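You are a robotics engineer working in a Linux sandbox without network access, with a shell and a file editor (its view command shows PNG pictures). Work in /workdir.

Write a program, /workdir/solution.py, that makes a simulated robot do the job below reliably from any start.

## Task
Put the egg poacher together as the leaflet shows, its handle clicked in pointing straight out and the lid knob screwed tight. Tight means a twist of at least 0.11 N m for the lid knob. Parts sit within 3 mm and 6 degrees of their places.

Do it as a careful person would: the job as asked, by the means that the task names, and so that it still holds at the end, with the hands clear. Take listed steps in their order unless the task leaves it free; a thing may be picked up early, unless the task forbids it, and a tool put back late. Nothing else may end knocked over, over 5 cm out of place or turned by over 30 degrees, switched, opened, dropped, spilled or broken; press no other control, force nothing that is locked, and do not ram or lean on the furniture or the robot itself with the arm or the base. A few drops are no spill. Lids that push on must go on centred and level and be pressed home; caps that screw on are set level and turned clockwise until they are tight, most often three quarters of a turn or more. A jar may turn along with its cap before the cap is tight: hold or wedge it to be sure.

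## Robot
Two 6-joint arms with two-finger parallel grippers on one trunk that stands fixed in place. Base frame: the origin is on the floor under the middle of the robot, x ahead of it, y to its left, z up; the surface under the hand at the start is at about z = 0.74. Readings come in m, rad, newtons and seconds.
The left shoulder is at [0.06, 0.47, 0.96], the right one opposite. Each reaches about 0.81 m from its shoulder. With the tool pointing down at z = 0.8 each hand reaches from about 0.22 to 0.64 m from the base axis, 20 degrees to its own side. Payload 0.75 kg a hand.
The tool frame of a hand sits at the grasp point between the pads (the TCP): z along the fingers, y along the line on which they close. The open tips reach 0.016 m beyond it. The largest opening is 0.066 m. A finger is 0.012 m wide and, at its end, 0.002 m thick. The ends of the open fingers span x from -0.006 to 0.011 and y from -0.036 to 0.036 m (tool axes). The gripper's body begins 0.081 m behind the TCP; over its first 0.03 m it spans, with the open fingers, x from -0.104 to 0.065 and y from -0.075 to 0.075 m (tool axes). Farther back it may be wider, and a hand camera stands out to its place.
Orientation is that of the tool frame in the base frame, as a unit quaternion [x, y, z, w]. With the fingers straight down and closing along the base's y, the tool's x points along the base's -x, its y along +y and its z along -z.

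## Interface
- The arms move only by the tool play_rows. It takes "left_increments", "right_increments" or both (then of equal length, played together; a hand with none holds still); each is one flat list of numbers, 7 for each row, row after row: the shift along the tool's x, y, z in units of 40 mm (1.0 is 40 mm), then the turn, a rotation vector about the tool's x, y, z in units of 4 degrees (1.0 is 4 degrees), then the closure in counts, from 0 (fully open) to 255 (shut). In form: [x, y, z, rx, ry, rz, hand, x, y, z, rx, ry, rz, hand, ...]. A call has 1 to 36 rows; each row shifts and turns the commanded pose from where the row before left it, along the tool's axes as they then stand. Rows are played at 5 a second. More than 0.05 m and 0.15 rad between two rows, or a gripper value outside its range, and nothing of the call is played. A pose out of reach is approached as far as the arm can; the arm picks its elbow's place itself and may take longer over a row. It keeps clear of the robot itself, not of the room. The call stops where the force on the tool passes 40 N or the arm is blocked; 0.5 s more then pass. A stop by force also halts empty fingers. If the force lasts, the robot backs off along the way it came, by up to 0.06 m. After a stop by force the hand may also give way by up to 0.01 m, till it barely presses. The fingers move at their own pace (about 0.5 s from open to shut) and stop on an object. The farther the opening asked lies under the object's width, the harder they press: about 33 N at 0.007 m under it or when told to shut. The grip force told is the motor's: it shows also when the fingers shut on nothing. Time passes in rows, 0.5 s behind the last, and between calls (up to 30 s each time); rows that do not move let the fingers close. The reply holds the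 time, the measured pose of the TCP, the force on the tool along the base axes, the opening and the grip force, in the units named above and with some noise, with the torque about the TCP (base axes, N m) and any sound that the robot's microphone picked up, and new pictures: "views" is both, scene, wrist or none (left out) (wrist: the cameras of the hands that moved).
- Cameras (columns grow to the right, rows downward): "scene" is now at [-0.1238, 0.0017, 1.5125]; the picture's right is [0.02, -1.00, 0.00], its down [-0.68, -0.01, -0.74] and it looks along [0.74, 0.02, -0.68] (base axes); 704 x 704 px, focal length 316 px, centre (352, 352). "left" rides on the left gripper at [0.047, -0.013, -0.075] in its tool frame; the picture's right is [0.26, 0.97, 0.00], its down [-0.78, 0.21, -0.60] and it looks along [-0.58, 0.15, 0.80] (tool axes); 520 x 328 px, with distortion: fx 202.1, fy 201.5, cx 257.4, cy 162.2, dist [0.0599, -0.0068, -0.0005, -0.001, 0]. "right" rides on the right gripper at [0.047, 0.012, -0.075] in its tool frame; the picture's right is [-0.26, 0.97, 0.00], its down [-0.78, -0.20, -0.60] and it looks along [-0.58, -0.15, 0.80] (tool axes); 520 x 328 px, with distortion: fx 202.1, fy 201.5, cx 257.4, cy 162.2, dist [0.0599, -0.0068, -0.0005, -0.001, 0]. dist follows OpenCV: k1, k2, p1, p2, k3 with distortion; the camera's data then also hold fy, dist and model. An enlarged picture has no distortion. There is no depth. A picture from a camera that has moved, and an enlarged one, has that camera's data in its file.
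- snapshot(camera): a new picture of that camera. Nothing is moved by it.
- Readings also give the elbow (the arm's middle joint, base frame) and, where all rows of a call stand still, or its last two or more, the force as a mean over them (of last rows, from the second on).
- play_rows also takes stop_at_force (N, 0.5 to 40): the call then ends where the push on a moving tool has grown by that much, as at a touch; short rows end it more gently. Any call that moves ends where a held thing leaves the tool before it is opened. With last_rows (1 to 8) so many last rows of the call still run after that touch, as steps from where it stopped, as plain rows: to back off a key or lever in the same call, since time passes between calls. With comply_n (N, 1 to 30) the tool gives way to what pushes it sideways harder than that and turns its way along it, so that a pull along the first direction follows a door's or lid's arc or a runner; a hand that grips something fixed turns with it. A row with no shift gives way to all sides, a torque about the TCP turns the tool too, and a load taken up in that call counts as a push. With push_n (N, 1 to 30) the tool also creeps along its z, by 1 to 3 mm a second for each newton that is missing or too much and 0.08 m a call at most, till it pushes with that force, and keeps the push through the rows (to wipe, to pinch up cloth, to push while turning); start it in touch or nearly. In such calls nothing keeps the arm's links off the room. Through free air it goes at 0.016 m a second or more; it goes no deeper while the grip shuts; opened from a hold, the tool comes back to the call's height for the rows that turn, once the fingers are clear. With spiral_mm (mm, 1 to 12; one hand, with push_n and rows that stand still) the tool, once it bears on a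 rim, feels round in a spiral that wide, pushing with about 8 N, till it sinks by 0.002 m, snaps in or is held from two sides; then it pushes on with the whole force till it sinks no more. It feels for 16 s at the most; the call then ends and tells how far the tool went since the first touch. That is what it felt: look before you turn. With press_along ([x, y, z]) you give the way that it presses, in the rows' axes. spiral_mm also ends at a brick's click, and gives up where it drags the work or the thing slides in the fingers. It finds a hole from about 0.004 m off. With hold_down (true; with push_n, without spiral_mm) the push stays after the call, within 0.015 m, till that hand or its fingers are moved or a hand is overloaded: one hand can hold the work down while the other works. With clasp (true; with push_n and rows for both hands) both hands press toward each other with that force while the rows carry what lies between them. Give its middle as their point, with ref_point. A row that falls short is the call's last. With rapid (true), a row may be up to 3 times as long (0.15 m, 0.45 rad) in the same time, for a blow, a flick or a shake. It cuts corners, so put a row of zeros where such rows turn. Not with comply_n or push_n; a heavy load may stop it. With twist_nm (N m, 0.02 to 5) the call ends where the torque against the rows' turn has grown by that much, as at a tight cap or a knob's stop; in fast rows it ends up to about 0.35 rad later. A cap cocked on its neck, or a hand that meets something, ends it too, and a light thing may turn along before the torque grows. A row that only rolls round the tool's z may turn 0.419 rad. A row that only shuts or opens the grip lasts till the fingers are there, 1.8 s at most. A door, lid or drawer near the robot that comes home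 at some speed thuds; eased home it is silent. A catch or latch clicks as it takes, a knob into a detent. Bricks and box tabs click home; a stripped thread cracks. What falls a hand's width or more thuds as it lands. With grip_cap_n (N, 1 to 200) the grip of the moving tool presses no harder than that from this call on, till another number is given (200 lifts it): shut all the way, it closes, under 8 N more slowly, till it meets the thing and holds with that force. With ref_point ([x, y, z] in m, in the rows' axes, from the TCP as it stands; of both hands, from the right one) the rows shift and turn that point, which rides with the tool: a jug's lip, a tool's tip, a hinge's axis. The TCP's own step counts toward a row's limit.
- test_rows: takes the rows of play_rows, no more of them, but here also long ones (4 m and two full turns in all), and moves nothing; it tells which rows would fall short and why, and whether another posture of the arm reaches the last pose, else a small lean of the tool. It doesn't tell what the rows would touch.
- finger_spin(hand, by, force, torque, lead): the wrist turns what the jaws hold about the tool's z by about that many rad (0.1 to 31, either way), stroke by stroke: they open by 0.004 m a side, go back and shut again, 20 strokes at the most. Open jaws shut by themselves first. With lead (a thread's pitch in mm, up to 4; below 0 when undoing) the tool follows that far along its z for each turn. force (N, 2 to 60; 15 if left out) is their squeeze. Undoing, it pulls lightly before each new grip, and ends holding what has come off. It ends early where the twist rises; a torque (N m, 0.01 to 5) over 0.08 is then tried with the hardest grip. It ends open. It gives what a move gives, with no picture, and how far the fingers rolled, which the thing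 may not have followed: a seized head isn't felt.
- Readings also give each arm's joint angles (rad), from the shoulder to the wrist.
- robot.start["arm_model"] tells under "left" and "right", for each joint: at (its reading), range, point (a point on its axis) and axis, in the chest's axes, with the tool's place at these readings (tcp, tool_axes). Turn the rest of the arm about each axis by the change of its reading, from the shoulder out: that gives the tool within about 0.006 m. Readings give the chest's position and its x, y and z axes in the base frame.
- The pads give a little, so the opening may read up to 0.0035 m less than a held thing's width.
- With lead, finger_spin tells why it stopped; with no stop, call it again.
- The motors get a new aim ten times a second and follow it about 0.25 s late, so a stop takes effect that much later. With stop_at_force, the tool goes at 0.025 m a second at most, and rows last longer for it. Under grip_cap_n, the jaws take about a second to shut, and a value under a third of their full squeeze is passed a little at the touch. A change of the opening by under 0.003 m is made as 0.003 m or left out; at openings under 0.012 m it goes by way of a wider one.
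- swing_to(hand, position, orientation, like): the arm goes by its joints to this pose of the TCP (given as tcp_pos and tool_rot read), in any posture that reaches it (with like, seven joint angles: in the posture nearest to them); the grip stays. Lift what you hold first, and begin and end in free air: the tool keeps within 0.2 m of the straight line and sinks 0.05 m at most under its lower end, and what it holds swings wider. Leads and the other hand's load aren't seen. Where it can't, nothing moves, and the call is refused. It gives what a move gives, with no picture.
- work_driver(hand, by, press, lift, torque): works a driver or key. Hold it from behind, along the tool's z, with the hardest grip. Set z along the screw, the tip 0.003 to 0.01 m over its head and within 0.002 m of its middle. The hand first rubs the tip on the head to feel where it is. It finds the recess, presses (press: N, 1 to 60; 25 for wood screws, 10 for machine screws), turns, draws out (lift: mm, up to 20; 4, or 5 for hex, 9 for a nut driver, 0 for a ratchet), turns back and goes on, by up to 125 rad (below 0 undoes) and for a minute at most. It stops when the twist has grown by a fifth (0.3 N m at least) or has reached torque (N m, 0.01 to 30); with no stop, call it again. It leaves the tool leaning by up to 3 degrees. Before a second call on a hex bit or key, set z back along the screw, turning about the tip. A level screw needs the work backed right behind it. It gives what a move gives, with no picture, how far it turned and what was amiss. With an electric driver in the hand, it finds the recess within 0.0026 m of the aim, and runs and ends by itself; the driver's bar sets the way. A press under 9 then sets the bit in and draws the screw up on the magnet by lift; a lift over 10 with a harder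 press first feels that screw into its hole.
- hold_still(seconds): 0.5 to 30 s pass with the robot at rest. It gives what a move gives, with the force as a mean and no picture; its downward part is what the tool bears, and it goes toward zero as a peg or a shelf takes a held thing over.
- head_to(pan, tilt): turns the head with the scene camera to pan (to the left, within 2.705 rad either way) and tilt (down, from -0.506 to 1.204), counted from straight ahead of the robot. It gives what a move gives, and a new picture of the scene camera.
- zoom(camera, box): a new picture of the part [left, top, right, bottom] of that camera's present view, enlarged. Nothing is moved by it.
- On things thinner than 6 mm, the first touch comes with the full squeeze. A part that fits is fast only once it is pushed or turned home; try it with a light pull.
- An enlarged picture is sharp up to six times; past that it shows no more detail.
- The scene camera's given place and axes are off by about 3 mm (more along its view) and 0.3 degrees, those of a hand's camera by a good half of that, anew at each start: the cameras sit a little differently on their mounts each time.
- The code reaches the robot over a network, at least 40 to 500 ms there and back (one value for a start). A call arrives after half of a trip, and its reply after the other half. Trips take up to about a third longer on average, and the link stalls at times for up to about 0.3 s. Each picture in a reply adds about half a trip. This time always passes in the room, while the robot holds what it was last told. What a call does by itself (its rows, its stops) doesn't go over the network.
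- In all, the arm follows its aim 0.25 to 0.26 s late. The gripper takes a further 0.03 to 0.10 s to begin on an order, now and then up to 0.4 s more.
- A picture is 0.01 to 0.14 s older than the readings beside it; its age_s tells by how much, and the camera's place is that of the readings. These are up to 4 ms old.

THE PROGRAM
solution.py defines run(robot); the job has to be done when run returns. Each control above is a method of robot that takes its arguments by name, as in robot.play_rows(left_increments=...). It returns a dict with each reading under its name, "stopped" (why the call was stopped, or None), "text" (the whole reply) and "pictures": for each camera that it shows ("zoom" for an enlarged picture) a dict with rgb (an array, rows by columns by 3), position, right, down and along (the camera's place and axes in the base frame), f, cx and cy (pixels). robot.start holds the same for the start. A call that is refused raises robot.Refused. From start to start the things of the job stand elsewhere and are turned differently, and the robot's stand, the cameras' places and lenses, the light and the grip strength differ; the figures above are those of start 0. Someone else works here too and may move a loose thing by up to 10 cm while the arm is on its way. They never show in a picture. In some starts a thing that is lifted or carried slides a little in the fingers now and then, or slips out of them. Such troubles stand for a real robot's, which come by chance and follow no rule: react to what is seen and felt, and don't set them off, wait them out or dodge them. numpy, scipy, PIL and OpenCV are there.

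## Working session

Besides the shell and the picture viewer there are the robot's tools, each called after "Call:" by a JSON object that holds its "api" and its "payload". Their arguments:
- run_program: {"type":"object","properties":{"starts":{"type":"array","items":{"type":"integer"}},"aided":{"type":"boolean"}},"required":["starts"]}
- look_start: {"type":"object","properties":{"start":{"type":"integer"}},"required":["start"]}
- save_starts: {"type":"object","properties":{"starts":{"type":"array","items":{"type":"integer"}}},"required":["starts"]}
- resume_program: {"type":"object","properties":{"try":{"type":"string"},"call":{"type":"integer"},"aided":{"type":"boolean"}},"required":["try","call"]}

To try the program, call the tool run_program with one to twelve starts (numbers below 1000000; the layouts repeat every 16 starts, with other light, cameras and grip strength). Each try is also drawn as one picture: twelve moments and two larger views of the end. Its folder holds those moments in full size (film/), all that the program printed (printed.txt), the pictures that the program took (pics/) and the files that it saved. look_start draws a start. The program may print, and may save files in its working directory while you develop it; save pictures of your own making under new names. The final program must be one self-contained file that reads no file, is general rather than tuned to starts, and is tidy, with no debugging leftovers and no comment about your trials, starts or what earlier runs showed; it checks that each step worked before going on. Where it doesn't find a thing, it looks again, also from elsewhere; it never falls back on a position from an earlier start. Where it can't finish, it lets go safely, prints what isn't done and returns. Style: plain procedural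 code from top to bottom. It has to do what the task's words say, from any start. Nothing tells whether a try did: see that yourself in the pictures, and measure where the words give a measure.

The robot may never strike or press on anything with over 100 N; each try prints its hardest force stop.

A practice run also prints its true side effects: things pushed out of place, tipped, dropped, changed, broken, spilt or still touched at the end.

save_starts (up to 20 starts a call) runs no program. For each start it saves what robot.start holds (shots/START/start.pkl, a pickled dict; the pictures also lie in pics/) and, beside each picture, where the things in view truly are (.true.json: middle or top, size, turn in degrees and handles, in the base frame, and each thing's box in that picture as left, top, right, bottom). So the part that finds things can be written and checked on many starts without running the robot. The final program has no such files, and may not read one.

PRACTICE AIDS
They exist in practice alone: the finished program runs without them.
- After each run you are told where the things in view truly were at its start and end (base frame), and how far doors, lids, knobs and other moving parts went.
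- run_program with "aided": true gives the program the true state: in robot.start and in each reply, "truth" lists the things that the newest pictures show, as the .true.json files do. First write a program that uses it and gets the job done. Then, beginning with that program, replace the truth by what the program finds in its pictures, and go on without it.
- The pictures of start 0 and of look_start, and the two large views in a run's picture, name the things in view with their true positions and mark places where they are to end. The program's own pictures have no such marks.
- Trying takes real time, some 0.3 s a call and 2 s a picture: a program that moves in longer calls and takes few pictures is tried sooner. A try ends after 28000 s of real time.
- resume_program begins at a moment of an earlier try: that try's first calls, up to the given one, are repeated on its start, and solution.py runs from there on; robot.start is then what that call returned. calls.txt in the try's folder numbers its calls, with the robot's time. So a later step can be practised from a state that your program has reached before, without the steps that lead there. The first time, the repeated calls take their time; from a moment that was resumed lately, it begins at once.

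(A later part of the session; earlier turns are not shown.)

```bash
cd /workdir; cat src/a_poses.py src/b_shapes.py src/c_pictures.py
```

```text
"""Puts the egg poacher together: handle, insert, four cups, lid and knob, in the leaflet's order.

The parts are found by fitting their edges to the cameras' pictures. The pan is drawn to where the right hand can work
on it from above, and the left hand passes over what lies out of the right hand's reach. Before each step the table
is looked over anew, so that whatever has been moved, has slipped or has not gone home is taken up again.
"""
from types import SimpleNamespace

import cv2
import numpy as np
from scipy.spatial import cKDTree
from scipy.spatial.transform import Rotation

MM = 0.001
UP = np.array([0.0, 0.0, 1.0])
TABLE = 0.74
BOARD_TOP = TABLE + 12 * MM
SHOULDER = {"left": np.array([0.06, 0.47, 0.96]), "right": np.array([0.06, -0.47, 0.96])}


# ---------------------------------------------------------------- poses

def unit(v):
    return v / np.maximum(np.linalg.norm(v, axis=-1, keepdims=True), 1e-12)


def frame(position=(0, 0, 0), rotvec=(0, 0, 0)):
    T = np.eye(4)
    T[:3, :3] = Rotation.from_rotvec(rotvec).as_matrix()
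    T[:3, 3] = position
    return T


def spin(degrees, axis=UP):
    return frame(rotvec=np.radians(degrees) * np.asarray(axis))


def heading(degrees):
    return np.array([np.cos(np.radians(degrees)), np.sin(np.radians(degrees)), 0.0])


def carry(T, points):
    return np.asarray(points, float) @ T[:3, :3].T + T[:3, 3]


def moved(T, shift=(0, 0, 0), turn=(0, 0, 0)):
    """T shifted, and turned about its own origin, both in the outer axes."""
    out = frame(T[:3, 3] + shift, turn)
    out[:3, :3] = out[:3, :3] @ T[:3, :3]
    return out


def gap(A, B):
    """The shift and the turn, in one vector, that move A to B."""
    return np.r_[B[:3, 3] - A[:3, 3], Rotation.from_matrix(B[:3, :3] @ A[:3, :3].T).as_rotvec()]


def within(outer, T):
    """T as seen from the frame outer."""
    return np.linalg.solve(outer, T)


def yaw_of(T):
    return np.degrees(np.arctan2(T[..., 1, 0] - T[..., 0, 1], T[..., 0, 0] + T[..., 1, 1]))


def tilt_of(T):
    return np.degrees(np.arccos(np.clip(T[..., 2, 2], -1, 1)))


def levelled(T):
    return frame(T[:3, 3]) @ spin(yaw_of(T))


def wrap(degrees, period=360):
    return (degrees + period / 2) % period - period / 2


# ---------------------------------------------------------------- shapes

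def chain(corners, pitch):
    """Points along a chain of straight edges, each with its tangent."""
    out = []
    for a, b in zip(np.array(corners[:-1], float), np.array(corners[1:], float)):
        n = int(np.clip(1.5 * np.linalg.norm(b - a) / pitch, 2, 40))
        out += [np.r_[a + (b - a) * (k + 1) / (n + 1), unit(b - a)] for k in range(n)]
    return np.array(out)


def shape(rings=(), walls=(), loops=(), rounded=(), rounding=3.0, dents=1.2, profile=(), bores=(), boxes=(), posts=(),
          pitch=3.0, period=0):
    """A part's edges, in mm: rings (x, y, z, r), outlines of cones (r0, z0, r1, z1) round its axis, chains of sharp
    edges, and chains of rounded ones, which show only as the outline, with dents of so much. The turned profile, less
    its bores (x, y, r), and the boxes hide edges. The posts (x, y, top, r) are the room that the part takes up.
    It looks the same after a turn by period degrees (0: by any)."""
    sharp, round_edges = [chain(loop, pitch) for loop in loops], [chain(loop, pitch) for loop in rounded]
    for x, y, z, r in rings:
        a = np.linspace(0, 2 * np.pi, int(np.clip(2 * np.pi * r / pitch, 24, 120)), endpoint=False)
        sharp.append(np.c_[x + r * np.cos(a), y + r * np.sin(a), 0 * a + z, -np.sin(a), np.cos(a), 0 * a])
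    cones = [(r0 + (r1 - r0) * t, z0 + (z1 - z0) * t, r1 - r0, z1 - z0)
             for r0, z0, r1, z1 in walls for t in np.linspace(0.15, 0.85, 5)]
    solid = np.zeros((400, 480), np.uint8)
    if len(profile):
        cv2.fillPoly(solid, [np.round(np.array(profile) * 4 + [0, 160]).astype(np.int32)], 1)
        solid = cv2.erode(solid, np.ones((5, 5), np.uint8))
    points = np.vstack(sharp + round_edges)[:, :3] * MM
    return SimpleNamespace(sharp=np.vstack(sharp) * MM, rods=np.vstack(round_edges + [np.zeros((0, 6))]) * MM,
                           cones=np.array(cones, float).reshape(-1, 4) * MM, solid=solid, period=period,
                           rounding=rounding * MM, dents=dents * MM,
                           bores=np.array(bores, float).reshape(-1, 3) * MM,
                           boxes=np.array(boxes, float).reshape(-1, 2, 3) * MM, posts=np.array(posts, float) * MM,
                           points=points, middle=(points.min(0) + points.max(0)) / 2,
                           radius=np.ptp(points, axis=0).max() / 2)


def hidden(part, points, eye):
    """Which points (in the part's frame) the part's solid hides from the eye."""
    way = unit(eye - points)
    out = np.zeros(len(points), bool)
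    if part.solid.any():
        ray = points[:, None] + way[:, None] * np.r_[1.5:30:1.0, 30:2000 * part.radius + 20:2.0][:, None] * MM
        r = np.clip(np.hypot(ray[..., 0], ray[..., 1]) * 4000, 0, 479).astype(int)
        z = np.clip(ray[..., 2] * 4000 + 160, 0, 399).astype(int)
        inside = part.solid[z, r] > 0
        for x, y, radius in part.bores:
            inside &= np.hypot(ray[..., 0] - x, ray[..., 1] - y) > radius + 0.5 * MM
        out |= inside.any(1)
    for low, high in part.boxes:
        a, b = (low + 0.4 * MM - points) / (way + 1e-12), (high - 0.4 * MM - points) / (way + 1e-12)
        out |= np.maximum(np.minimum(a, b).max(1), 0) < np.maximum(a, b).min(1)
    return out


def covered(covers, points, eye):
    """Which points are hidden from the eye by any of some parts, each given with its pose."""
    out = np.zeros(len(points), bool)
    for part, T in covers:
        out |= hidden(part, carry(np.linalg.inv(T), points), carry(np.linalg.inv(T), eye))
    return out


def edges_seen(part, eye):
    """Points and tangents of the edges and outlines that show from the eye (all in the part's frame)."""
    r, z, dr, dz = part.cones.T
    cosine = (dz * r + dr * (eye[2] - z)) / (dz * np.hypot(eye[0], eye[1]) + 1e-12)
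    ok = np.abs(cosine) < 0.98
    r, z, dr, dz = (np.tile(v[ok], 2) for v in (r, z, dr, dz))
    a = np.arctan2(eye[1], eye[0]) + np.r_[np.arccos(cosine[ok]), -np.arccos(cosine[ok])]
    rods = np.vstack([part.rods, part.rods * [1, 1, 1, -1, -1, -1]])
    aside = unit(np.cross(rods[:, 3:], eye - rods[:, :3]))
    outermost = (aside @ part.rods[:, :3].T).max(1, initial=-1) < (aside * rods[:, :3]).sum(1) + part.dents
    edges = np.vstack([part.sharp, (rods + np.c_[part.rounding * aside, 0 * aside])[outermost],
                       np.c_[r * np.cos(a), r * np.sin(a), z, dr * np.cos(a), dr * np.sin(a), dz]])
    points, tangents = edges[:, :3], unit(edges[:, 3:])
    show = ~hidden(part, points, eye)
    return points[show], tangents[show]


# Each part's frame has its origin at the middle of its underside (the handle's: of its peg's) and z up.
# x points to the pan's lug, along the handle, to a cup's tab and between two holes of the insert.
# The board's origin is the middle of its top, and its posts are the handle's rests.
HOLES = [52 * heading(a)[:2] for a in (45, 135, 225, 315)]
HANDLE_PLAN = [(-8, -6.95), (135.9, -10.45), (144, -2.2), (144, 2.2), (135.9, 10.45), (-8, 6.95), (-8, -6.95)]
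BOARD = shape(loops=[[(-160, -430, 0), (160, -430, 0), (160, 430, 0), (-160, 430, 0), (-160, -430, 0)],
                     [(-160, -430, -12), (-160, 430, -12)]],
              posts=[(x, y, 20, 12) for x in (-138, -125, -112) for y in (-233, -317)])
PAN = shape(rings=[(0, 0, 58, 101.5), (0, 0, 58, 98.5), (0, 0, 42.5, 92.3), (0, 0, 3, 86), (0, 0, 40.5, 101.5),
                   (117.3, 0, 35, 7.2)],
            loops=[[(101, -11.7, z), (128, -11.7, z), (128, 11.7, z), (101, 11.7, z)] for z in (34.7, 21.3)],
            profile=[(0, 0), (88, 0), (96, 11), (96, 38), (101.5, 40.5), (101.5, 58), (98.5, 58), (98.5, 42.5),
                     (92.3, 42.5), (92.3, 10), (86, 3), (0, 3)],
            boxes=[[(100, -12, 21), (128, 12, 35)]], posts=[(0, 0, 58, 102), (116, 0, 35, 16)], period=360)
HANDLE = shape(rings=[(18, 0, 32.3, 6.05)] * 2 + [(0, 0, 0, 6.1)], walls=[(6.1, 1, 6.1, 12)],
               rounded=[[(x, y, z) for x, y in HANDLE_PLAN] for z in (15, 27.3)]
               + [[(x, y, 15), (x, y, 27.3)] for x, y in HANDLE_PLAN[:-1]],
               profile=[(0, 0), (6, 0), (6, 12), (0, 12)], boxes=[[(-10, -9.3, 12.2), (138, 9.3, 30)]],
               posts=[(x, 0, 32, 15) for x in range(0, 140, 19)], pitch=2.5, period=360)
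INSERT = shape(rings=[(x, y, z, r) for x, y, r in [(0, 0, 97)] + [(*h, 28.5) for h in HOLES] for z in (0, 3)]
               + [(0, 0, 28.5, 8.5), (0, 0, 11, 8.7)], walls=[(9, 11, 9, 28)],
               profile=[(0, 0), (97, 0), (97, 3), (4, 3), (4, 11), (9, 11), (9, 29), (0, 29)],
               bores=[(*h, 28.5) for h in HOLES], posts=[(0, 0, 3, 97), (0, 0, 29, 9)], pitch=4.5, period=90)
CUP = shape(rings=[(0, 0, 27, 31.5), (0, 0, 27, 25.7), (0, 0, 2, 20), (0, 0, 10, 24.8)],
            loops=[[(r, -8, 27), (r, -8, 43.7), (r, 8, 43.7), (r, 8, 27)] for r in (27.2, 30.4)],
            profile=[(0, 0), (18, 0), (24.8, 10), (27, 25), (31.5, 25), (31.5, 27), (0, 27)],
            boxes=[[(27.2, -8, 27), (30.4, 8, 44)]], posts=[(0, 0, 27, 32), (26, 0, 44, 8)], period=360)
LID = shape(rings=[(0, 0, 7, 102.5), (0, 0, 9, 102.5), (0, 0, 12, 93.9), (0, 0, 66, 2)]
            + [(0, 0, 55, 13), (0, 0, 39.5, 14)] * 2, walls=[(14, 40, 14, 54), (2.9, 55, 2.9, 65)] * 2,
            rounded=[[(*84.5 * heading(a)[:2], 23.7) for a in np.arange(0, 361, 7.5)]], rounding=8, dents=3, pitch=4,
            profile=[(0, 0), (96, 0), (96, 7), (102.5, 7), (102.5, 9), (93.5, 12), (92, 23), (86, 29), (50, 36),
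                     (14, 39.5), (14, 55), (3, 55), (3, 66), (0, 66)],
            posts=[(0, 0, 12, 103), (0, 0, 31, 93), (0, 0, 39, 50), (0, 0, 66, 14)])
LOBES = [(19.3 + 0.56 * np.cos(np.radians(12 * a))) * heading(a)[:2] for a in np.arange(0, 361, 7.5)]
KNOB = shape(rings=[(0, 0, 0, 13), (0, 0, 0, 4.3), (0, 0, 27.3, 18.8)], walls=[(21, 14, 21, 26), (13, 0, 13, 7)],
             rounded=[[(*corner, z) for corner in LOBES] for z in (14.35, 24.9)], rounding=1.5, dents=1.9,
             profile=[(0, 0), (13, 0), (13, 7.5), (20.3, 13), (20.3, 26), (17, 27.6), (0, 28)],
             posts=[(0, 0, 28, 22)], period=30)
CUPS = ("cup 1", "cup 2", "cup 3", "cup 4")
PARTS = {"pan": PAN, "handle": HANDLE, "insert": INSERT, **dict.fromkeys(CUPS, CUP), "lid": LID, "knob": KNOB}

# The fingers, in the tool's frame: the outline of the open tips, and the hull of one finger from its pad outward.
FINGERTIPS = shape(loops=[[(15, 47 * s, -14), (9.2, 33.4 * s, 16), (-1.2, 33.4 * s, 16), (-6.7, 33.4 * s, -14)]
                          for s in (1, -1)], pitch=1.5)
FINGER_HULL = [(-1.5, 0, 16), (9.5, 0, 16), (9.5, 1, 16), (-17, 0, -70), (17, 0, -45), (21, 25, -40), (-17, 25, -40),
               (21, 27, -48), (17, 27, -70), (-17, 27, -70)]


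# ---------------------------------------------------------------- pictures

def project(pic, points):
    d = np.asarray(points, float) - pic["position"]
    depth = np.maximum(d @ pic["along"], 0.004)
    x, y = d @ pic["right"] / depth, d @ pic["down"] / depth
    if "dist" in pic:
        k1, k2, p1, p2 = pic["dist"][:4]
        r2 = np.minimum(x * x + y * y, 4.0)
        k = 1 + k1 * r2 + k2 * r2 * r2
        x, y = x * k + 2 * p1 * x * y + p2 * (r2 + 2 * x * x), y * k + p1 * (r2 + 2 * y * y) + 2 * p2 * x * y
    return np.stack([pic["cx"] + pic["f"] * x, pic["cy"] + pic.get("fy", pic["f"]) * y], -1)


def sample(image, pixels):
    flat = pixels.reshape(-1, pixels.shape[-2], 2).astype(np.float32)
    out = cv2.remap(image, flat, None, cv2.INTER_LINEAR, borderMode=cv2.BORDER_REPLICATE)
    return out.reshape(pixels.shape[:-1] + image.shape[2:])


def prepare(pic):
    """A copy of a picture with what the edge search needs; "free" marks the pixels that may be used."""
    image = 16 * np.sqrt(pic["rgb"].astype(np.float32) + 4)
    soft = cv2.GaussianBlur(image, (0, 0), 1.2)
    gx, gy = cv2.Sobel(soft, -1, 1, 0, scale=1 / 8), cv2.Sobel(soft, -1, 0, 1, scale=1 / 8)
    return {**pic, **{key: np.array(pic[key], float) for key in ("position", "right", "down", "along")},
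            "image": cv2.GaussianBlur(image, (0, 0), 0.7),
            "tensor": np.dstack([(gx * gx).sum(2), (gx * gy).sum(2), (gy * gy).sum(2)]),
            "free": np.pad(np.ones(np.subtract(image.shape[:2], 6), np.uint8), 3)}


def usable(pic, pixels):
    rows, columns = pic["free"].shape
    return pic["free"][np.clip(pixels[..., 1], 0, rows - 1).astype(int),
                       np.clip(pixels[..., 0], 0, columns - 1).astype(int)] > 0


def blot(pic, mask, points):
    """Clears the pixels of a mask that the hull of some points takes up in a picture."""
    points = points[(points - pic["position"]) @ pic["along"] > 0.008]
    if len(points):
        hull = cv2.convexHull(project(pic, points).astype(np.int32))
        cv2.fillPoly(mask, [hull], 0)
        cv2.polylines(mask, [hull], True, 0, 7)


def outline(pic, part, T, covers=()):
    """A part's edge points that should show in a picture: in its own frame, as pixels, and their normals."""
    points, tangents = edges_seen(part, carry(np.linalg.inv(T), pic["position"]))
    world = carry(T, points)
    show = ((world - pic["position"]) @ pic["along"] > 0.02) & ~covered(covers, world, pic["position"])
    pixels = project(pic, world)
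    along = unit(project(pic, carry(T, points + 1e-4 * tangents)) - pixels)
    return points[show], pixels[show], along[show][:, ::-1] * [1, -1]


def edge_strength(pic, pixels, normals):
    """From 0 to 1: how clearly edges with these normals run through each set of pixels."""
    xx, xy, yy = np.moveaxis(sample(pic["tensor"], pixels), -1, 0)
    across = xx * normals[..., 0] ** 2 + 2 * xy * normals[..., 0] * normals[..., 1] + yy * normals[..., 1] ** 2
    g = np.maximum(np.sqrt(np.maximum(across, 0)) - 1.5 * np.sqrt(np.maximum(xx + yy - across, 0)), 0)
    show = usable(pic, pixels)
    return (g / (g + 3.0) * show).sum(-1) / (0.5 * show.sum(-1) + 0.5 * show.shape[-1])


def edge_offsets(pic, pixels, normals, reach):
    """For each pixel, the way along its normal to the best edge within reach, and that edge's clearness."""
    steps = np.arange(-reach - 1.0, reach + 1.01, 0.5)
    line = pixels[:, None] + steps[None, :, None] * normals[:, None]
    side = normals[:, None, ::-1] * [1, -1]
    colours = sum(sample(pic["image"], line + s * side) for s in (-1.2, 0, 1.2)) / 3
    g = np.linalg.norm(colours[:, 2:] - colours[:, :-2], axis=2)
    a, b, c = g[:, :-2], g[:, 1:-1], g[:, 2:]
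    at = steps[2:-2]
    clear = b / (b + 5.0) * ((b >= a) & (b > c)) * usable(pic, line[:, 2:-2])
    best = (np.arange(len(g)), np.argmax(clear * np.exp(-(at / reach) ** 2), axis=1))
    fine = 0.25 * (a[best] - c[best]) / np.minimum(a[best] - 2 * b[best] + c[best], -1e-6)
    return at[best[1]] + np.clip(fine, -0.25, 0.25), clear[best]


def loose(shift, tilt, turn, rise=None):
    """A spread of so many mm sideways and up, and degrees of tilt and turn."""
    return np.diag(np.r_[np.array([shift, shift, shift if rise is None else rise]) * MM,
                         np.radians([tilt, tilt, turn])] ** 2)


def refine(pic, part, T, prior, spread, covers=(), reaches=(6, 4, 3, 2, 2)):
    """Pulls a part's pose onto the picture's edges, held loosely to the prior pose by the 6 x 6 spread.
    The fit holds the pose, its spread, and as its score the share of the edges that the picture bears out."""
    hold = np.linalg.inv(spread)
    for reach in reaches:
        points, pixels, normals = outline(pic, part, T, covers)
        show = usable(pic, pixels)
        if show.sum() < 10:
            return SimpleNamespace(pose=T, spread=spread, score=0.0, borne=0.0)
        points, pixels, normals = points[show], pixels[show], normals[show]
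        offsets, clear = edge_offsets(pic, pixels, normals, reach)
        arms = points @ T[:3, :3].T
        rates = np.stack([((project(pic, T[:3, 3] + arms + d) - pixels) * normals).sum(1)
                          for d in 1e-5 * np.eye(3)], 1) / 1e-5
        J = np.c_[rates, np.cross(arms, rates)]
        pull, step = hold @ gap(T, prior), np.zeros(6)
        for _ in range(4):
            w = 0.5 * clear ** 2 / (1 + ((offsets - J @ step) / (0.3 * reach)) ** 2) ** 2
            firm = J.T @ (J * w[:, None]) + hold
            step = np.linalg.solve(firm, J.T @ (w * offsets) + pull)
        T = moved(T, step[:3], step[3:])
    borne = np.minimum(clear / 0.6, 1) * np.exp(-0.5 * ((offsets - J @ step) / 0.8) ** 2)
    return SimpleNamespace(pose=T, spread=np.linalg.inv(firm), score=borne.sum() / (len(borne) + 4),
                           borne=borne.sum())


def grid(half_x, half_y, stride):
    """Level shifts in rows and columns, up to so far each way."""
    xs, ys = (np.arange(-round(half / stride), round(half / stride) + 1) * stride for half in (half_x, half_y))
    return np.stack(np.meshgrid(xs, ys, [0.0], indexing="ij"), -1)[:, :, 0]


def peaks(score, size, keep):
    """The rows and columns of the highest few local maxima."""
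    score = score.astype(np.float32)
    found = np.argwhere(score >= cv2.dilate(score, np.ones((size, size), np.uint8)))
    return sorted(map(tuple, found), key=lambda k: -score[k])[:keep]


def sweep(pic, part, T, half_x, half_y, covers=(), keep=2):
    """The best few places for a part as it slides level by up to so far from T, with their scores."""
    points, _, normals = outline(pic, part, T, covers)
    if len(points) < 10:
        return []
    pick = slice(None, None, max(1, len(points) // 80))
    world = carry(T, points[pick])
    stride = max(1.8 * np.linalg.norm(world.mean(0) - pic["position"]) / pic["f"], min(half_x / 16, 4 * MM))
    shifts = grid(half_x, half_y, stride)
    score = np.vstack([edge_strength(pic, project(pic, rows[:, :, None] + world), normals[pick])
                       for rows in np.array_split(shifts, 1 + shifts.size // 12000)])
    return [(score[k], moved(T, shifts[k])) for k in peaks(score, 5, keep)]


def locate(pic, part, guesses, radius, spread, covers=(), keep=5):
    """The best fit of a part that lies within radius of one of the guessed poses."""
    starts = sorted(((score, T) for guess in guesses for score, T in sweep(pic, part, guess, radius, radius, covers)),
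                    key=lambda start: -start[0])[:keep]
    fits = [refine(pic, part, T, T, spread, covers) for _, T in starts]
    return max(fits + [SimpleNamespace(pose=guesses[0], spread=spread, score=0.0, borne=0.0)], key=lambda fit: fit.score)


def best_turn(pic, part, fit, spread, covers=()):
    """The fit, or a better one with the part turned about its own axis."""
    if not part.period or part is HANDLE:
        return fit
    turned = [fit.pose @ spin(a) for a in np.arange(0, part.period, 2 + part.period / 90)]
    views = [outline(pic, part, T, covers)[1:] for T in turned]
    if min(len(pixels) for pixels, _ in views) < 10:
        return fit
    score = np.array([edge_strength(pic, *view) for view in views])
    fits = [refine(pic, part, turned[k], turned[k], spread, covers, (4, 3, 2, 2)) for k, _ in peaks(score[:, None], 5, 3)]
    return max(fits + [fit], key=lambda fit: fit.score * fit.borne ** 0.5)
```

```bash
cd /workdir; cat src/d_survey.py src/e_arms.py
```

```text
# ---------------------------------------------------------------- looking the table over

WORK_AREA = np.array([0.515, -0.10, BOARD_TOP])
WORK_HALF = (0.28, 0.62)
FAIR, SURE = 0.5, 0.68


def zoom_on(job, points, margin):
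    """An enlarged picture from the scene camera round some points, with a margin in its pixels."""
    pixels = project(job.scene, points)
    middle, half = (pixels.min(0) + pixels.max(0)) / 2, np.ptp(pixels, axis=0).max() / 2 + margin
    box = [float(v) for v in np.r_[middle - half, middle + half]]
    return prepare(job.robot.zoom(camera="scene", box=box)["pictures"]["zoom"])


def close_up(job, spot, hand=None):
    """The sharpest picture of what lies round a spot, from the scene camera or else from a hand's."""
    if hand:
        return hand_picture(job, hand, spot + grid(0.12, 0.12, 0.12).reshape(-1, 3))
    return zoom_on(job, [spot], 58 * job.scene["f"] / 316)


def find_board(pic):
    """The board's pose, by the step in brightness round its edge."""
    light = np.log(pic["image"][..., 1])
    rim = BOARD.points[BOARD.points[:, 2] == 0]
    inward = -np.sign(rim) * (np.abs(rim) > np.array([159, 429, 1]) * MM) * 6 * MM
    shifts = grid(0.16, 0.25, 4 * MM)
    inner, outer = (sample(light, project(pic, WORK_AREA + shifts[:, :, None] + rim + s * inward)) for s in (1, -1))
    T = frame(WORK_AREA + shifts[peaks(np.clip(inner - outer, -0.05, 0.05).mean(2), 5, 1)[0]])
    return refine(pic, BOARD, T, T, loose(10, 0.05, 2, 0.2))


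def inside_board(job, points):
    """How far points lie inside the board's edge (below zero: outside)."""
    return (np.array([160, 430]) * MM - np.abs(carry(np.linalg.inv(job.board), points)[..., :2])).min(-1)


def surface_under(job, points):
    return np.where(inside_board(job, points) > 0, BOARD_TOP, TABLE)


def support_under(job, name, points):
    """How high a part is borne at some points: by the table, the board, or the pan and what is fitted in it."""
    if name == "pan":
        return surface_under(job, points)
    top = 83 if "lid" in job.seated else 52 if PARTS[name].radius > 50 * MM else 46 if "insert" in job.seated else 3
    over_pan = np.linalg.norm((points - job.places["pan"][:3, 3])[..., :2], axis=-1) < 0.1
    return np.where(over_pan, job.places["pan"][2, 3] + top * MM, surface_under(job, points))


def resting(part, turned, spot, level):
    """The pose of a part, turned so, whose middle is over a spot and whose lowest point is at a level."""
    middle = carry(turned, part.middle)
    lowest = min(carry(turned, np.vstack([part.points, [0, 0, 0]]))[:, 2])
    return moved(turned, [spot[0] - middle[0], spot[1] - middle[1], level - lowest])


def ways_to_lie(part, tumbled):
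    """The ways in which a part may be turned when it stands or leans on the board's edge, or when it has tumbled."""
    if part is HANDLE:
        return [spin(a) @ spin(roll, [1, 0, 0]) for a in range(0, 360, 6)
                for roll in ((90, 180, 270) if tumbled else (0,))]
    if part is CUP:
        tilts = (65, 100, 170) if tumbled else (0, 25)
    elif part is KNOB:
        tilts = (25, 90, 180) if tumbled else (0, 59)
    else:
        tilts = (0,) if part is PAN else (15,) if tumbled else (0, 6.5)
    return [spin(tilt, heading(a)) @ spin(turn) for tilt in tilts for turn in ((0, 10, 20) if part is KNOB else (0,))
            for a in range(0, 360 if tilt % 180 else 1, 30 if tilt > 9 else 45)]


def colour_map(job, pic, part):
    """From 0 to 1: how much each pixel has a cup's yellow, or else the black of the handle and the knob."""
    rgb = cv2.GaussianBlur(pic["rgb"].astype(np.float32), (0, 0), 1) + 2
    wood = np.median(sample(rgb, project(pic, carry(job.board, grid(0.15, 0.42, 0.02)))), axis=(0, 1))
    red, green, blue = np.moveaxis(rgb / wood, -1, 0)
    if part is CUP:
        return np.clip((0.85 - blue / green) / 0.2, 0, 1)
    return np.maximum(np.clip((0.36 - red) / 0.1, 0, 1),
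                      np.clip((0.75 - red) / 0.15, 0, 1) * np.clip((blue / red - 1.1) / 0.15, 0, 1))


def has_its_colour(job, pic, part, T):
    if part.radius > 90 * MM:
        return True
    inner = carry(T, 0.7 * part.points + 0.3 * part.middle)
    return sample(colour_map(job, pic, part).astype(np.float32), project(pic, inner)).mean() > 0.45


def likely_spots(job, pic, name):
    """Where a wide picture suggests a part's middle to be, the likeliest first and other parts' places last."""
    part, free = PARTS[name], pic["free"].copy()
    for other, T in job.places.items():
        if other != name and (part is not CUP or PARTS[other] is CUP):
            blot(pic, free, carry(T, np.vstack([PARTS[other].points, PARTS[other].points * [1, 1, 0]])))
    if name in ("pan", "insert", "lid"):
        found = [start for y in (-2, 0, 2) for start in sweep({**pic, "free": free}, part, frame(
            WORK_AREA + [0, y * WORK_HALF[1] / 3, 0]), WORK_HALF[0], WORK_HALF[1] / 3)]
        on_pan = [job.places["pan"][:3, 3] + 50 * MM * UP] if job.seated else []
        return [T[:3, 3] for _, T in sorted(found, key=lambda start: -start[0])[:3]] + on_pan
    spots = WORK_AREA + grid(*WORK_HALF, 4 * MM)
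    spots[..., 2] = support_under(job, name, spots) + 15 * MM
    colour = colour_map(job, pic, part) * (free if part is CUP else 0.25 * pic["free"] + 0.75 * free)
    plan = sample(colour.astype(np.float32), project(pic, spots))
    score = cv2.GaussianBlur(plan, (0, 0), part.radius / (7 * MM), borderType=cv2.BORDER_CONSTANT)
    if part is KNOB:
        score -= cv2.GaussianBlur(plan, (0, 0), 9, borderType=cv2.BORDER_CONSTANT)
    return [spots[k] for k in peaks(score, 11, 3) if score[k] > 0.05]


def covers_of(job, name, but=()):
    """The other parts near a part, with their poses."""
    return [(PARTS[other], T) for other, T in job.places.items() if other != name and other not in but
            and np.linalg.norm(T[:3, 3] - job.places.get(name, T)[:3, 3]) < 0.3]


def put(job, name, T):
    """Notes a part's place. All that is fitted to the pan goes along with it."""
    job.places[name] = T
    if name == "pan":
        job.places.update({other: T @ seat for other, seat in job.seated.items()})


def assembly(job, pic):
    """The pan and all that is fitted to it as one shape, made of the edges that show from a picture's camera."""
    eye = carry(np.linalg.inv(job.places["pan"]), pic["position"])
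    members, edges = {"pan": np.eye(4), **job.seated}, []
    for name, seat in members.items():
        points, tangents = edges_seen(PARTS[name], carry(np.linalg.inv(seat), eye))
        points, tangents = carry(seat, points), tangents @ seat[:3, :3].T
        covers = [(PARTS[other], T) for other, T in members.items() if other != name]
        edges.append(np.c_[points, tangents][~covered(covers, points, eye)])
    return SimpleNamespace(**{**vars(PAN), "sharp": np.vstack(edges), "solid": np.zeros(1), "boxes": []})


def examine(job, wide, name, spot, hand):
    """The best fit of a part whose middle is about over a spot, however it lies there."""
    part, covers = PARTS[name], covers_of(job, name)
    big = part.radius > 50 * MM
    pic, best = close_up(job, spot + part.middle * [0, 0, 1], hand), None
    for tumbled in (False, True):
        level = float(support_under(job, name, spot)) + (7 * MM if part is HANDLE and not tumbled else 0)
        guesses = [resting(part, turned, spot, level) for turned in ways_to_lie(part, tumbled)]
        spread = loose(10, 0.05 if part is PAN else 4 if big else 8, 10, 4)
        if big:
            rough = best_turn(wide, part, locate(wide, part, guesses, 25 * MM, spread), spread)
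            guesses = [moved(rough.pose, rise * MM * unit(rough.pose[:3, 3] - pic["position"])) for rise in (-8, 0, 8)]
        fit = locate(pic, part, guesses, (5 if big else 15) * MM, spread, covers, 3 if big else 10)
        fit = best_turn(pic, part, fit, spread, covers)
        best = fit if best is None or fit.score > best.score + 0.05 else best
        if best.score > SURE:
            break
    return best


def find(job, wide, name, hand=None):
    """Looks for a loose part in a wide picture and notes its place. Tells whether it was found."""
    taken = [carry(T, PARTS[other].middle) for other, T in job.places.items() if other in CUPS]
    score, place = FAIR, None
    for spot in likely_spots(job, wide, name):
        fit = examine(job, wide, name, spot, hand)
        middle = carry(fit.pose, PARTS[name].middle)
        twin = name in CUPS and any(np.linalg.norm(middle - point) < 20 * MM for point in taken)
        if fit.score > score and not twin and has_its_colour(job, wide, PARTS[name], fit.pose):
            score, place = fit.score, fit.pose
        if score > SURE:
            break
    if place is not None:
        job.places[name] = levelled(place) if tilt_of(place) < 1 + 0.2 / PARTS[name].radius else place
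    return place is not None


def find_from_elsewhere(job, name):
    """Looks for a part from above with the hands' cameras, from one place after the other."""
    for hand, y in (("right", -0.2), ("right", -0.5), ("left", 0.1), ("left", 0.4)):
        follow(job, hand, [frame([0.36, y, 1.07]) @ spin(10, [0, 1, 0]) @ DOWN], 35 * MM)
        found = find(job, hand_picture(job, hand), name, hand)
        park(job, hand)
        if found:
            return True
    return False


def track_pan(job, wide):
    """Finds the pan, with what is fitted to it, round its last place. Tells its close-up."""
    last, spread = job.surveyed["pan"][0], loose(5, 0.05, 3, 0.2)
    for radius, turns in ((20 * MM, range(-6, 7, 3)), (150 * MM, range(-60, 61, 5))):
        put(job, "pan", last)
        rough = locate(wide, assembly(job, wide), [last @ spin(a) for a in turns], radius, spread).pose
        put(job, "pan", rough)
        pic = close_up(job, carry(rough, [0.04, 0, 0.04]))
        fit = locate(pic, assembly(job, pic), [rough @ spin(a) for a in (-2, 0, 2)], 5 * MM, spread)
        if fit.score > FAIR:
            put(job, "pan", levelled(fit.pose))
            return pic
    raise Mishap("the pan is not to be seen")


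def check_seat(job, pic, name):
    """Measures how a fitted part lies. If that is not as the leaflet shows, it counts as loose again, unless it is
    fast or has been laid in three times; then it is noted as doubtful."""
    part = PARTS[name]
    fit = locate(pic, part, [job.places[name]], 5 * MM, loose(3, 3, 4, 0.3), covers_of(job, name))
    error = min((gap(seat, fit.pose) for seat in seats(job, name)), key=lambda e: np.linalg.norm(e * np.repeat([100, 1], 3)))
    turn = abs(np.degrees(error[5])) if part.period > 30 else 0
    level = tilt_of(fit.pose) < (1.5 if part.radius > 90 * MM else 5)
    job.doubted.discard(name)
    if fit.score > 0.4 and np.linalg.norm(error[:3]) < 3.5 * MM and turn < 4.5 and level:
        job.places[name] = levelled(fit.pose)
        job.seated[name] = within(job.places["pan"], job.places[name])
    elif name in ("handle", "knob") or job.tries[name] >= 3:
        job.doubted.add(name)
    else:
        del job.seated[name], job.places[name]
        if fit.score > FAIR:
            job.places[name] = fit.pose


def clearness(pic, name, T):
    return edge_strength(pic, *outline(pic, PARTS[name], T)[1:])


def survey(job):
    """Parks the hands, checks the parts that were fitted last, and brings the places of all parts up to date."""
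    for hand in SHOULDER:
        park(job, hand)
    wide = zoom_on(job, WORK_AREA + np.array([-1, 1])[:, None] * [*WORK_HALF, 0], 0)
    job.board = find_board(wide).pose
    job.places = {name: T for name, (T, clear) in job.surveyed.items()
                  if name not in job.seated and clearness(wide, name, T) > 0.8 * clear}
    if job.seated:
        pic, last = track_pan(job, wide), list(job.seated)[-1]
        for name in [name for name in job.seated if PARTS[name] is PARTS[last]]:
            check_seat(job, pic, name)
    for name in ("pan", "insert", "lid", "handle", *CUPS, "knob"):
        if name not in job.places and not find(job, wide, name) and not find_from_elsewhere(job, name):
            raise Mishap(f"the {name} is not to be seen")
        job.surveyed[name] = job.places[name], clearness(wide, name, job.places[name])


# ---------------------------------------------------------------- the arms

DOWN = spin(180, [0, 1, 0])
REACH = 0.592
OPEN = 66 * MM
PADS = np.array([4, 0, 10]) * MM
PARKED = {"left": frame([0.22, 0.55, 1.05]) @ DOWN, "right": frame([0.22, -0.58, 1.05]) @ DOWN}


class Mishap(Exception):
    """A step has not gone as it should."""


def act(job, control, **arguments):
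    job.now = getattr(job.robot, control)(**arguments)
    return job.now


def read_pose(job, hand):
    return frame(job.now[hand + "_tcp_pos"], Rotation.from_quat(job.now[hand + "_tool_rot"]).as_rotvec())


def arm_of(hand, T):
    """From the shoulder to the wrist, for one or many poses of the tool."""
    return T[..., :3, 3] - 0.2 * T[..., :3, 2] - SHOULDER[hand]


def bearing(hand, T):
    arm = arm_of(hand, T)
    return np.degrees(np.arctan2(arm[..., 1], arm[..., 0]))


def roll_of(hand, T):
    """About how far the wrist's last joint is turned, in degrees."""
    return wrap(bearing(hand, T) - yaw_of(T @ DOWN))


def lean_axes(hand, T):
    """The two axes round which the hand leans from where it is read: the wrist's hinge and the forearm."""
    arm = arm_of(hand, T)
    out, length = heading(bearing(hand, T)), np.linalg.norm(arm)
    slope = np.arcsin(arm[2] / length) - np.arccos(min(length / 0.606, 1))
    return np.c_[np.cross(UP, out), np.cos(slope) * out + np.sin(slope) * UP]


def true_pose(job, hand, read):
    return moved(read, turn=lean_axes(hand, read) @ job.lean[hand])


def tool(job, hand):
    return true_pose(job, hand, read_pose(job, hand))


def within_reach(hand, T):
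    """A pose of the tool, leant outward as far as the arm needs to get there."""
    for _ in range(80):
        if np.linalg.norm(arm_of(hand, T)) <= REACH:
            break
        T = moved(T, turn=np.radians(0.5) * unit(np.cross(T[:3, 2], arm_of(hand, T))))
    return T


def to_read(job, hand, T):
    """What the readings say when the tool truly is at T."""
    return within_reach(hand, moved(T, turn=-lean_axes(hand, T) @ job.lean[hand]))


def play(job, hand, steps, **options):
    """Plays steps (shift and turn in the tool's axes) with the hand's present grip."""
    grip = round(255 * (1 - job.opening[hand] / OPEN))
    rows = [[*step[:3] / 0.04, *np.degrees(step[3:]) / 4, grip] for step in np.array(steps, float)]
    for first in range(0, len(rows), 36):
        flat = [float(value) for row in rows[first:first + 36] for value in row]
        if act(job, "play_rows", views="none", **{hand + "_increments": flat}, **options)["stopped"]:
            return job.now["stopped"]
    return None


def path(hand, start, end, pace):
    """The poses of the rows on a straight line. The wrist unwinds the way that keeps it within its range, and the
    rows are shorter where the arm is nearly stretched and the elbow would have to whip round."""
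    twist = yaw_of(within(start, end))
    unwound = roll_of(hand, end) - roll_of(hand, start) - wrap(bearing(hand, end) - bearing(hand, start))
    twist += 360 * round((unwound - twist) / 360)
    swing, shift = gap(np.eye(4), within(start, end) @ spin(-twist))[3:], end[:3, 3] - start[:3, 3]

    def poses(shares):
        return np.array([moved(start @ frame(rotvec=s * swing) @ spin(s * twist), s * shift) for s in shares])

    shares = np.linspace(0, 1, 21)
    bend = np.arccos(np.minimum(np.linalg.norm(arm_of(hand, poses(shares)), axis=1) / 0.606, 0.99))
    even = max(np.linalg.norm(shift) / pace, np.hypot(np.linalg.norm(swing), np.radians(twist)) / 0.11, 0.01) / 20
    rows = np.r_[0, np.cumsum(np.maximum(np.abs(np.diff(np.log(bend))) / 0.08, even))]
    return poses(np.interp(np.linspace(0, rows[-1], 2 + int(rows[-1]))[1:], rows, shares))


def follow(job, hand, goals, pace=25 * MM):
    """Moves the tool from where it is along straight lines through some poses."""
    poses = [read_pose(job, hand)]
    for goal in goals:
        poses += list(path(hand, poses[-1], to_read(job, hand, goal), pace))
    stopped = play(job, hand, [gap(np.eye(4), within(a, b)) for a, b in zip(poses, poses[1:] + poses[-1:])])
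    if stopped:
        raise Mishap(f"the {hand} hand was stopped: {stopped}")


def set_fingers(job, hand, opening):
    job.opening[hand] = min(opening, OPEN)
    play(job, hand, np.zeros((4, 6)))
    return job.now[hand + "_opening"]


def rise_to(job, hand, goal):
    """Moves up to a pose, and once more if the soft joints have left the tool far below it."""
    follow(job, hand, [goal], 10 * MM)
    if tool(job, hand)[2, 3] < goal[2, 3] - 10 * MM:
        follow(job, hand, [goal], 10 * MM)


def slant(hand, T):
    """The line on which to come down to a pose of the tool: from a little farther out, so that the shoulder and the
    elbow both keep turning."""
    return UP + 0.12 * heading(bearing(hand, T))


def step_down(job, hand, goal):
    """Moves the tool a little way down to a pose. Tells whether something bears it there. The joints' friction shows
    as an upward force too, so the most that has shown in the first stretch of the way down is left out."""
    follow(job, hand, [goal], 8 * MM)
    force, top, free = job.now[hand + "_ft_force"][2], *job.descent[hand]
    if top - tool(job, hand)[2, 3] > 30 * MM and free > -np.inf:
        return force > free + 4
    job.descent[hand] = top, max(free, force)
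    return force > 14


def lower(job, hand, goal, way):
    """Comes down onto a pose along a line. The soft joints are true only while none of them turns back, so it
    goes in steps that all lead down, each putting right most of what is left aside. Tells how far off it ends."""
    job.descent[hand] = tool(job, hand)[2, 3], -np.inf
    for _ in range(24):
        error = gap(true_pose(job, hand, to_read(job, hand, goal)), tool(job, hand))
        height, aside = error[2], error[:3] - error[2] * way / way[2]
        depth = np.clip(0.3 * height, 2.5 * MM, 12 * MM)
        shift, turn = (0.7, 0.2) if height < 15 * MM else (0.9, 0.8)
        if height < 1.2 * MM or step_down(job, hand, moved(tool(job, hand), -shift * aside - depth * way / way[2],
                                                           -turn * error[3:])):
            break
    return gap(goal, tool(job, hand))[:3]


def sink(job, hand, most):
    """Lets the tool go on down, by so much at most. Tells whether it has come to be borne."""
    floor, way = tool(job, hand)[2, 3] - most, slant(hand, tool(job, hand))
    for _ in range(10 + int(most / (2 * MM))):
        if step_down(job, hand, moved(tool(job, hand), -2.5 * MM * way)):
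            return True
        if tool(job, hand)[2, 3] < floor:
            break
    return False


def posts_at(part, T):
    """The room that a part takes up at a pose, as upright posts (x, y, top, r) in the base frame."""
    tops, feet = carry(T, part.posts[:, :3]), carry(T, part.posts[:, :3] * [1, 1, 0])
    top = np.maximum(tops[:, 2], feet[:, 2]) + part.posts[:, 3] * np.sin(np.radians(tilt_of(T)))
    return np.c_[(tops + feet)[:, :2] / 2, top, part.posts[:, 3]]


def posts_round(job, *but):
    """The posts of everything on the table but some parts."""
    return np.vstack([posts_at(BOARD, job.board)]
                     + [posts_at(PARTS[name], T) for name, T in job.places.items() if name not in but])


def travel(job, hand, goal, pace=25 * MM):
    """Takes the tool, and what it holds, up, across and down to a pose, just clear of all that stands on the way."""
    here, name = tool(job, hand), job.held[hand]
    load = np.vstack([FINGERTIPS.points] + ([carry(job.grasp[hand], PARTS[name].points)] if name else []))
    hang = max(-(load @ T[2, :3]).min() for T in (here, goal))
    posts, line = posts_round(job, name), np.linspace(here[:2, 3], goal[:2, 3], 20)
    apart = np.linalg.norm(posts[:, None, :2] - line, axis=2).min(1) - posts[:, 3]
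    level = posts[apart < 0.06 + np.linalg.norm(load, axis=1).max(), 2].max(initial=BOARD_TOP) + hang + 30 * MM
    follow(job, hand, [moved(T, max(level - T[2, 3], 0) * UP) for T in (here, goal)] + [goal], pace)


def park(job, hand):
    if np.linalg.norm(gap(tool(job, hand), PARKED[hand])[:3]) > 0.04:
        here = tool(job, hand)
        follow(job, hand, [moved(here, max(0.95 - here[2, 3], 0) * UP), PARKED[hand]], 35 * MM)


# ---------------------------------------------------------------- the hands' cameras

def camera_frame(pic):
    axes = np.c_[pic["right"], pic["down"], pic["along"]]
    return frame(pic["position"], Rotation.from_matrix(axes).as_rotvec())


def measure_mount(job, hand, pic):
    """Notes where the camera is said to sit on the hand, and where the open fingertips in its picture show it to."""
    pic, read = prepare(pic), read_pose(job, hand)
    job.lens[hand] = {key: pic[key] for key in ("f", "cx", "cy")}
    job.mount_told[hand] = within(read, camera_frame(pic))
    tips = locate(pic, FINGERTIPS, [read], 4 * MM, loose(2, 0.15, 0.15))
    job.mount[hand] = within(tips.pose if tips.score > FAIR else read, camera_frame(pic))


def place_camera(job, hand, pic):
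    pic["tool"] = true_pose(job, hand, pic["read"])
    pic["right"], pic["down"], pic["along"], pic["position"] = (pic["tool"] @ job.mount[hand])[:3].T


def hand_picture(job, hand, points=None):
    """A picture from a hand's camera, enlarged round some points if they are given and close together. It holds the
    camera's and the tool's true poses, and leaves out the fingers."""
    box = np.array([0, 0, 520, 328])
    if points is not None:
        lens = {**job.lens[hand], "read": read_pose(job, hand)}
        place_camera(job, hand, lens)
        pixels = np.clip(project(lens, points), box[:2], box[2:])
        half = np.maximum((np.ptp(pixels, axis=0) / 2 + 12) / box[2:], 0.17).max() * box[2:]
        middle = np.clip((pixels.min(0) + pixels.max(0)) / 2, half, box[2:] - half)
        box = np.r_[middle - half, middle + half] if half[0] < 210 else box
    if box[2] - box[0] < 520:
        pic = prepare(job.robot.zoom(camera=hand, box=[float(v) for v in box])["pictures"]["zoom"])
    else:
        pic = prepare(job.robot.snapshot(camera=hand)["pictures"][hand])
    pic["read"] = camera_frame(pic) @ np.linalg.inv(job.mount_told[hand])
    place_camera(job, hand, pic)
    for side in (1, -1):
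        corners = (np.array(FINGER_HULL) * MM + [0, job.now[hand + "_opening"] / 2, 0]) * [1, side, 1]
        blot(pic, pic["free"], carry(pic["tool"], np.vstack([np.linspace(a, b, 8) for a in corners for b in corners])))
    return pic


def learn_lean(job, hand, pic, fit, known, doubt):
    """Corrects the hand's lean by how a part of known tilt (within doubt, in rad) shows in its picture."""
    axes = lean_axes(hand, pic["read"])[:2]
    spread = job.lean_spread[hand] + np.radians(0.4) ** 2 * np.eye(2)
    gain = spread @ axes.T @ np.linalg.inv(axes @ spread @ axes.T + 4 * fit.spread[3:5, 3:5] + doubt ** 2 * np.eye(2))
    job.lean[hand] = job.lean[hand] + gain @ np.cross(fit.pose[:3, 2], known[:3, 2])[:2]
    job.lean_spread[hand] = spread - gain @ axes @ spread
    seen = within(pic["tool"], fit.pose)
    place_camera(job, hand, pic)
    return pic["tool"] @ seen


def core_of(part, T):
    """The points of a part that matter most for gripping it or fitting it."""
    return carry(T, part.points[part.points[:, 0] < 45 * MM] if part is HANDLE else part.points)


def sight(job, hand, name, finely=False):
    """Measures a part's place with a hand's camera, which also tells how the hand leans.
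    A fitted part is found along with the pan and the rest, and then measured by itself."""
    pic = hand_picture(job, hand, core_of(PARTS[name], job.places[name]) if finely else None)
    whole = "pan" if name in job.seated else name
    part, known = assembly(job, pic) if whole == "pan" else PARTS[whole], job.places[whole]
    covers = covers_of(job, whole, job.seated if whole == "pan" else ())
    level, unsure = tilt_of(known) < 0.5, job.lean_spread[hand].trace() > np.radians(2) ** 2
    leans = np.radians(grid(3.5, 3.5, 3.5).reshape(-1, 3)) if unsure else np.zeros((1, 3))
    guesses = [moved(moved(pic["tool"], turn=lean) @ within(pic["tool"], known), up * MM * UP)
               for lean in leans for up in (-8, -4, 0, 4, 8)]
    spread = loose(8, 3 if unsure or not level else 1.5, 4, 4)
    fit = locate(pic, part, guesses, 20 * MM, spread, covers, 16 if unsure else 7)
    if part.radius < 50 * MM and not finely:
        fit = best_turn(pic, part, fit, spread, covers)
    if fit.score < 0.42:
        raise Mishap(f"the {name} is not where it was")
    T = fit.pose
    if part is not HANDLE and part is not KNOB:
        T = learn_lean(job, hand, pic, fit, known, (0.25 if level else 1.5) * MM / part.radius)
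    if level:
        T = levelled(refine(pic, part, T, levelled(T), loose(3, 0.15, 3), covers, (3, 2, 2)).pose)
    put(job, whole, T)
    if whole == "pan" and job.seated:
        T = job.places[name]
        T = refine(pic, PARTS[name], T, T, loose(1.5, 0.1, 2, 0.3), covers_of(job, name), (3, 2, 2)).pose
        job.places[name] = levelled(T)
        job.seated.update({other: within(job.places["pan"], job.places[other]) for other in job.seated})


def sight_load(job, hand):
    """Measures how the held part sits in the fingers. The pads square it up, so it can mainly pivot and slide."""
    name = job.held[hand]
    pic = hand_picture(job, hand, core_of(PARTS[name], tool(job, hand) @ job.grasp[hand]))
    axes, T = pic["tool"][:3, :3], pic["tool"] @ job.grasp[hand]
    pads = carry(pic["tool"], PADS)
    mapping = np.block([[axes, np.cross(axes.T, T[:3, 3] - pads).T], [np.zeros((3, 3)), axes]])
    spread = mapping @ np.diag(np.r_[np.array([2, 0.5, 2]) * MM, np.radians([0.7, 2.5, 1.5])] ** 2) @ mapping.T
    fit = refine(pic, PARTS[name], T, T, spread)
    if fit.score < SURE:
        slid = [pic["tool"] @ frame(PADS + down * MM * UP) @ spin(pivot, [0, 1, 0]) @ frame(-PADS) @ job.grasp[hand]
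                for down in (-3, 0, 3, 6) for pivot in range(-30, 31, 5)]
        other = locate(pic, PARTS[name], slid, 4 * MM, spread)
        fit = other if other.score > fit.score + 0.05 else fit
    if fit.score < 0.35:
        raise Mishap(f"the {name} does not show in the {hand} hand")
    job.grasp[hand] = within(pic["tool"], fit.pose)
```

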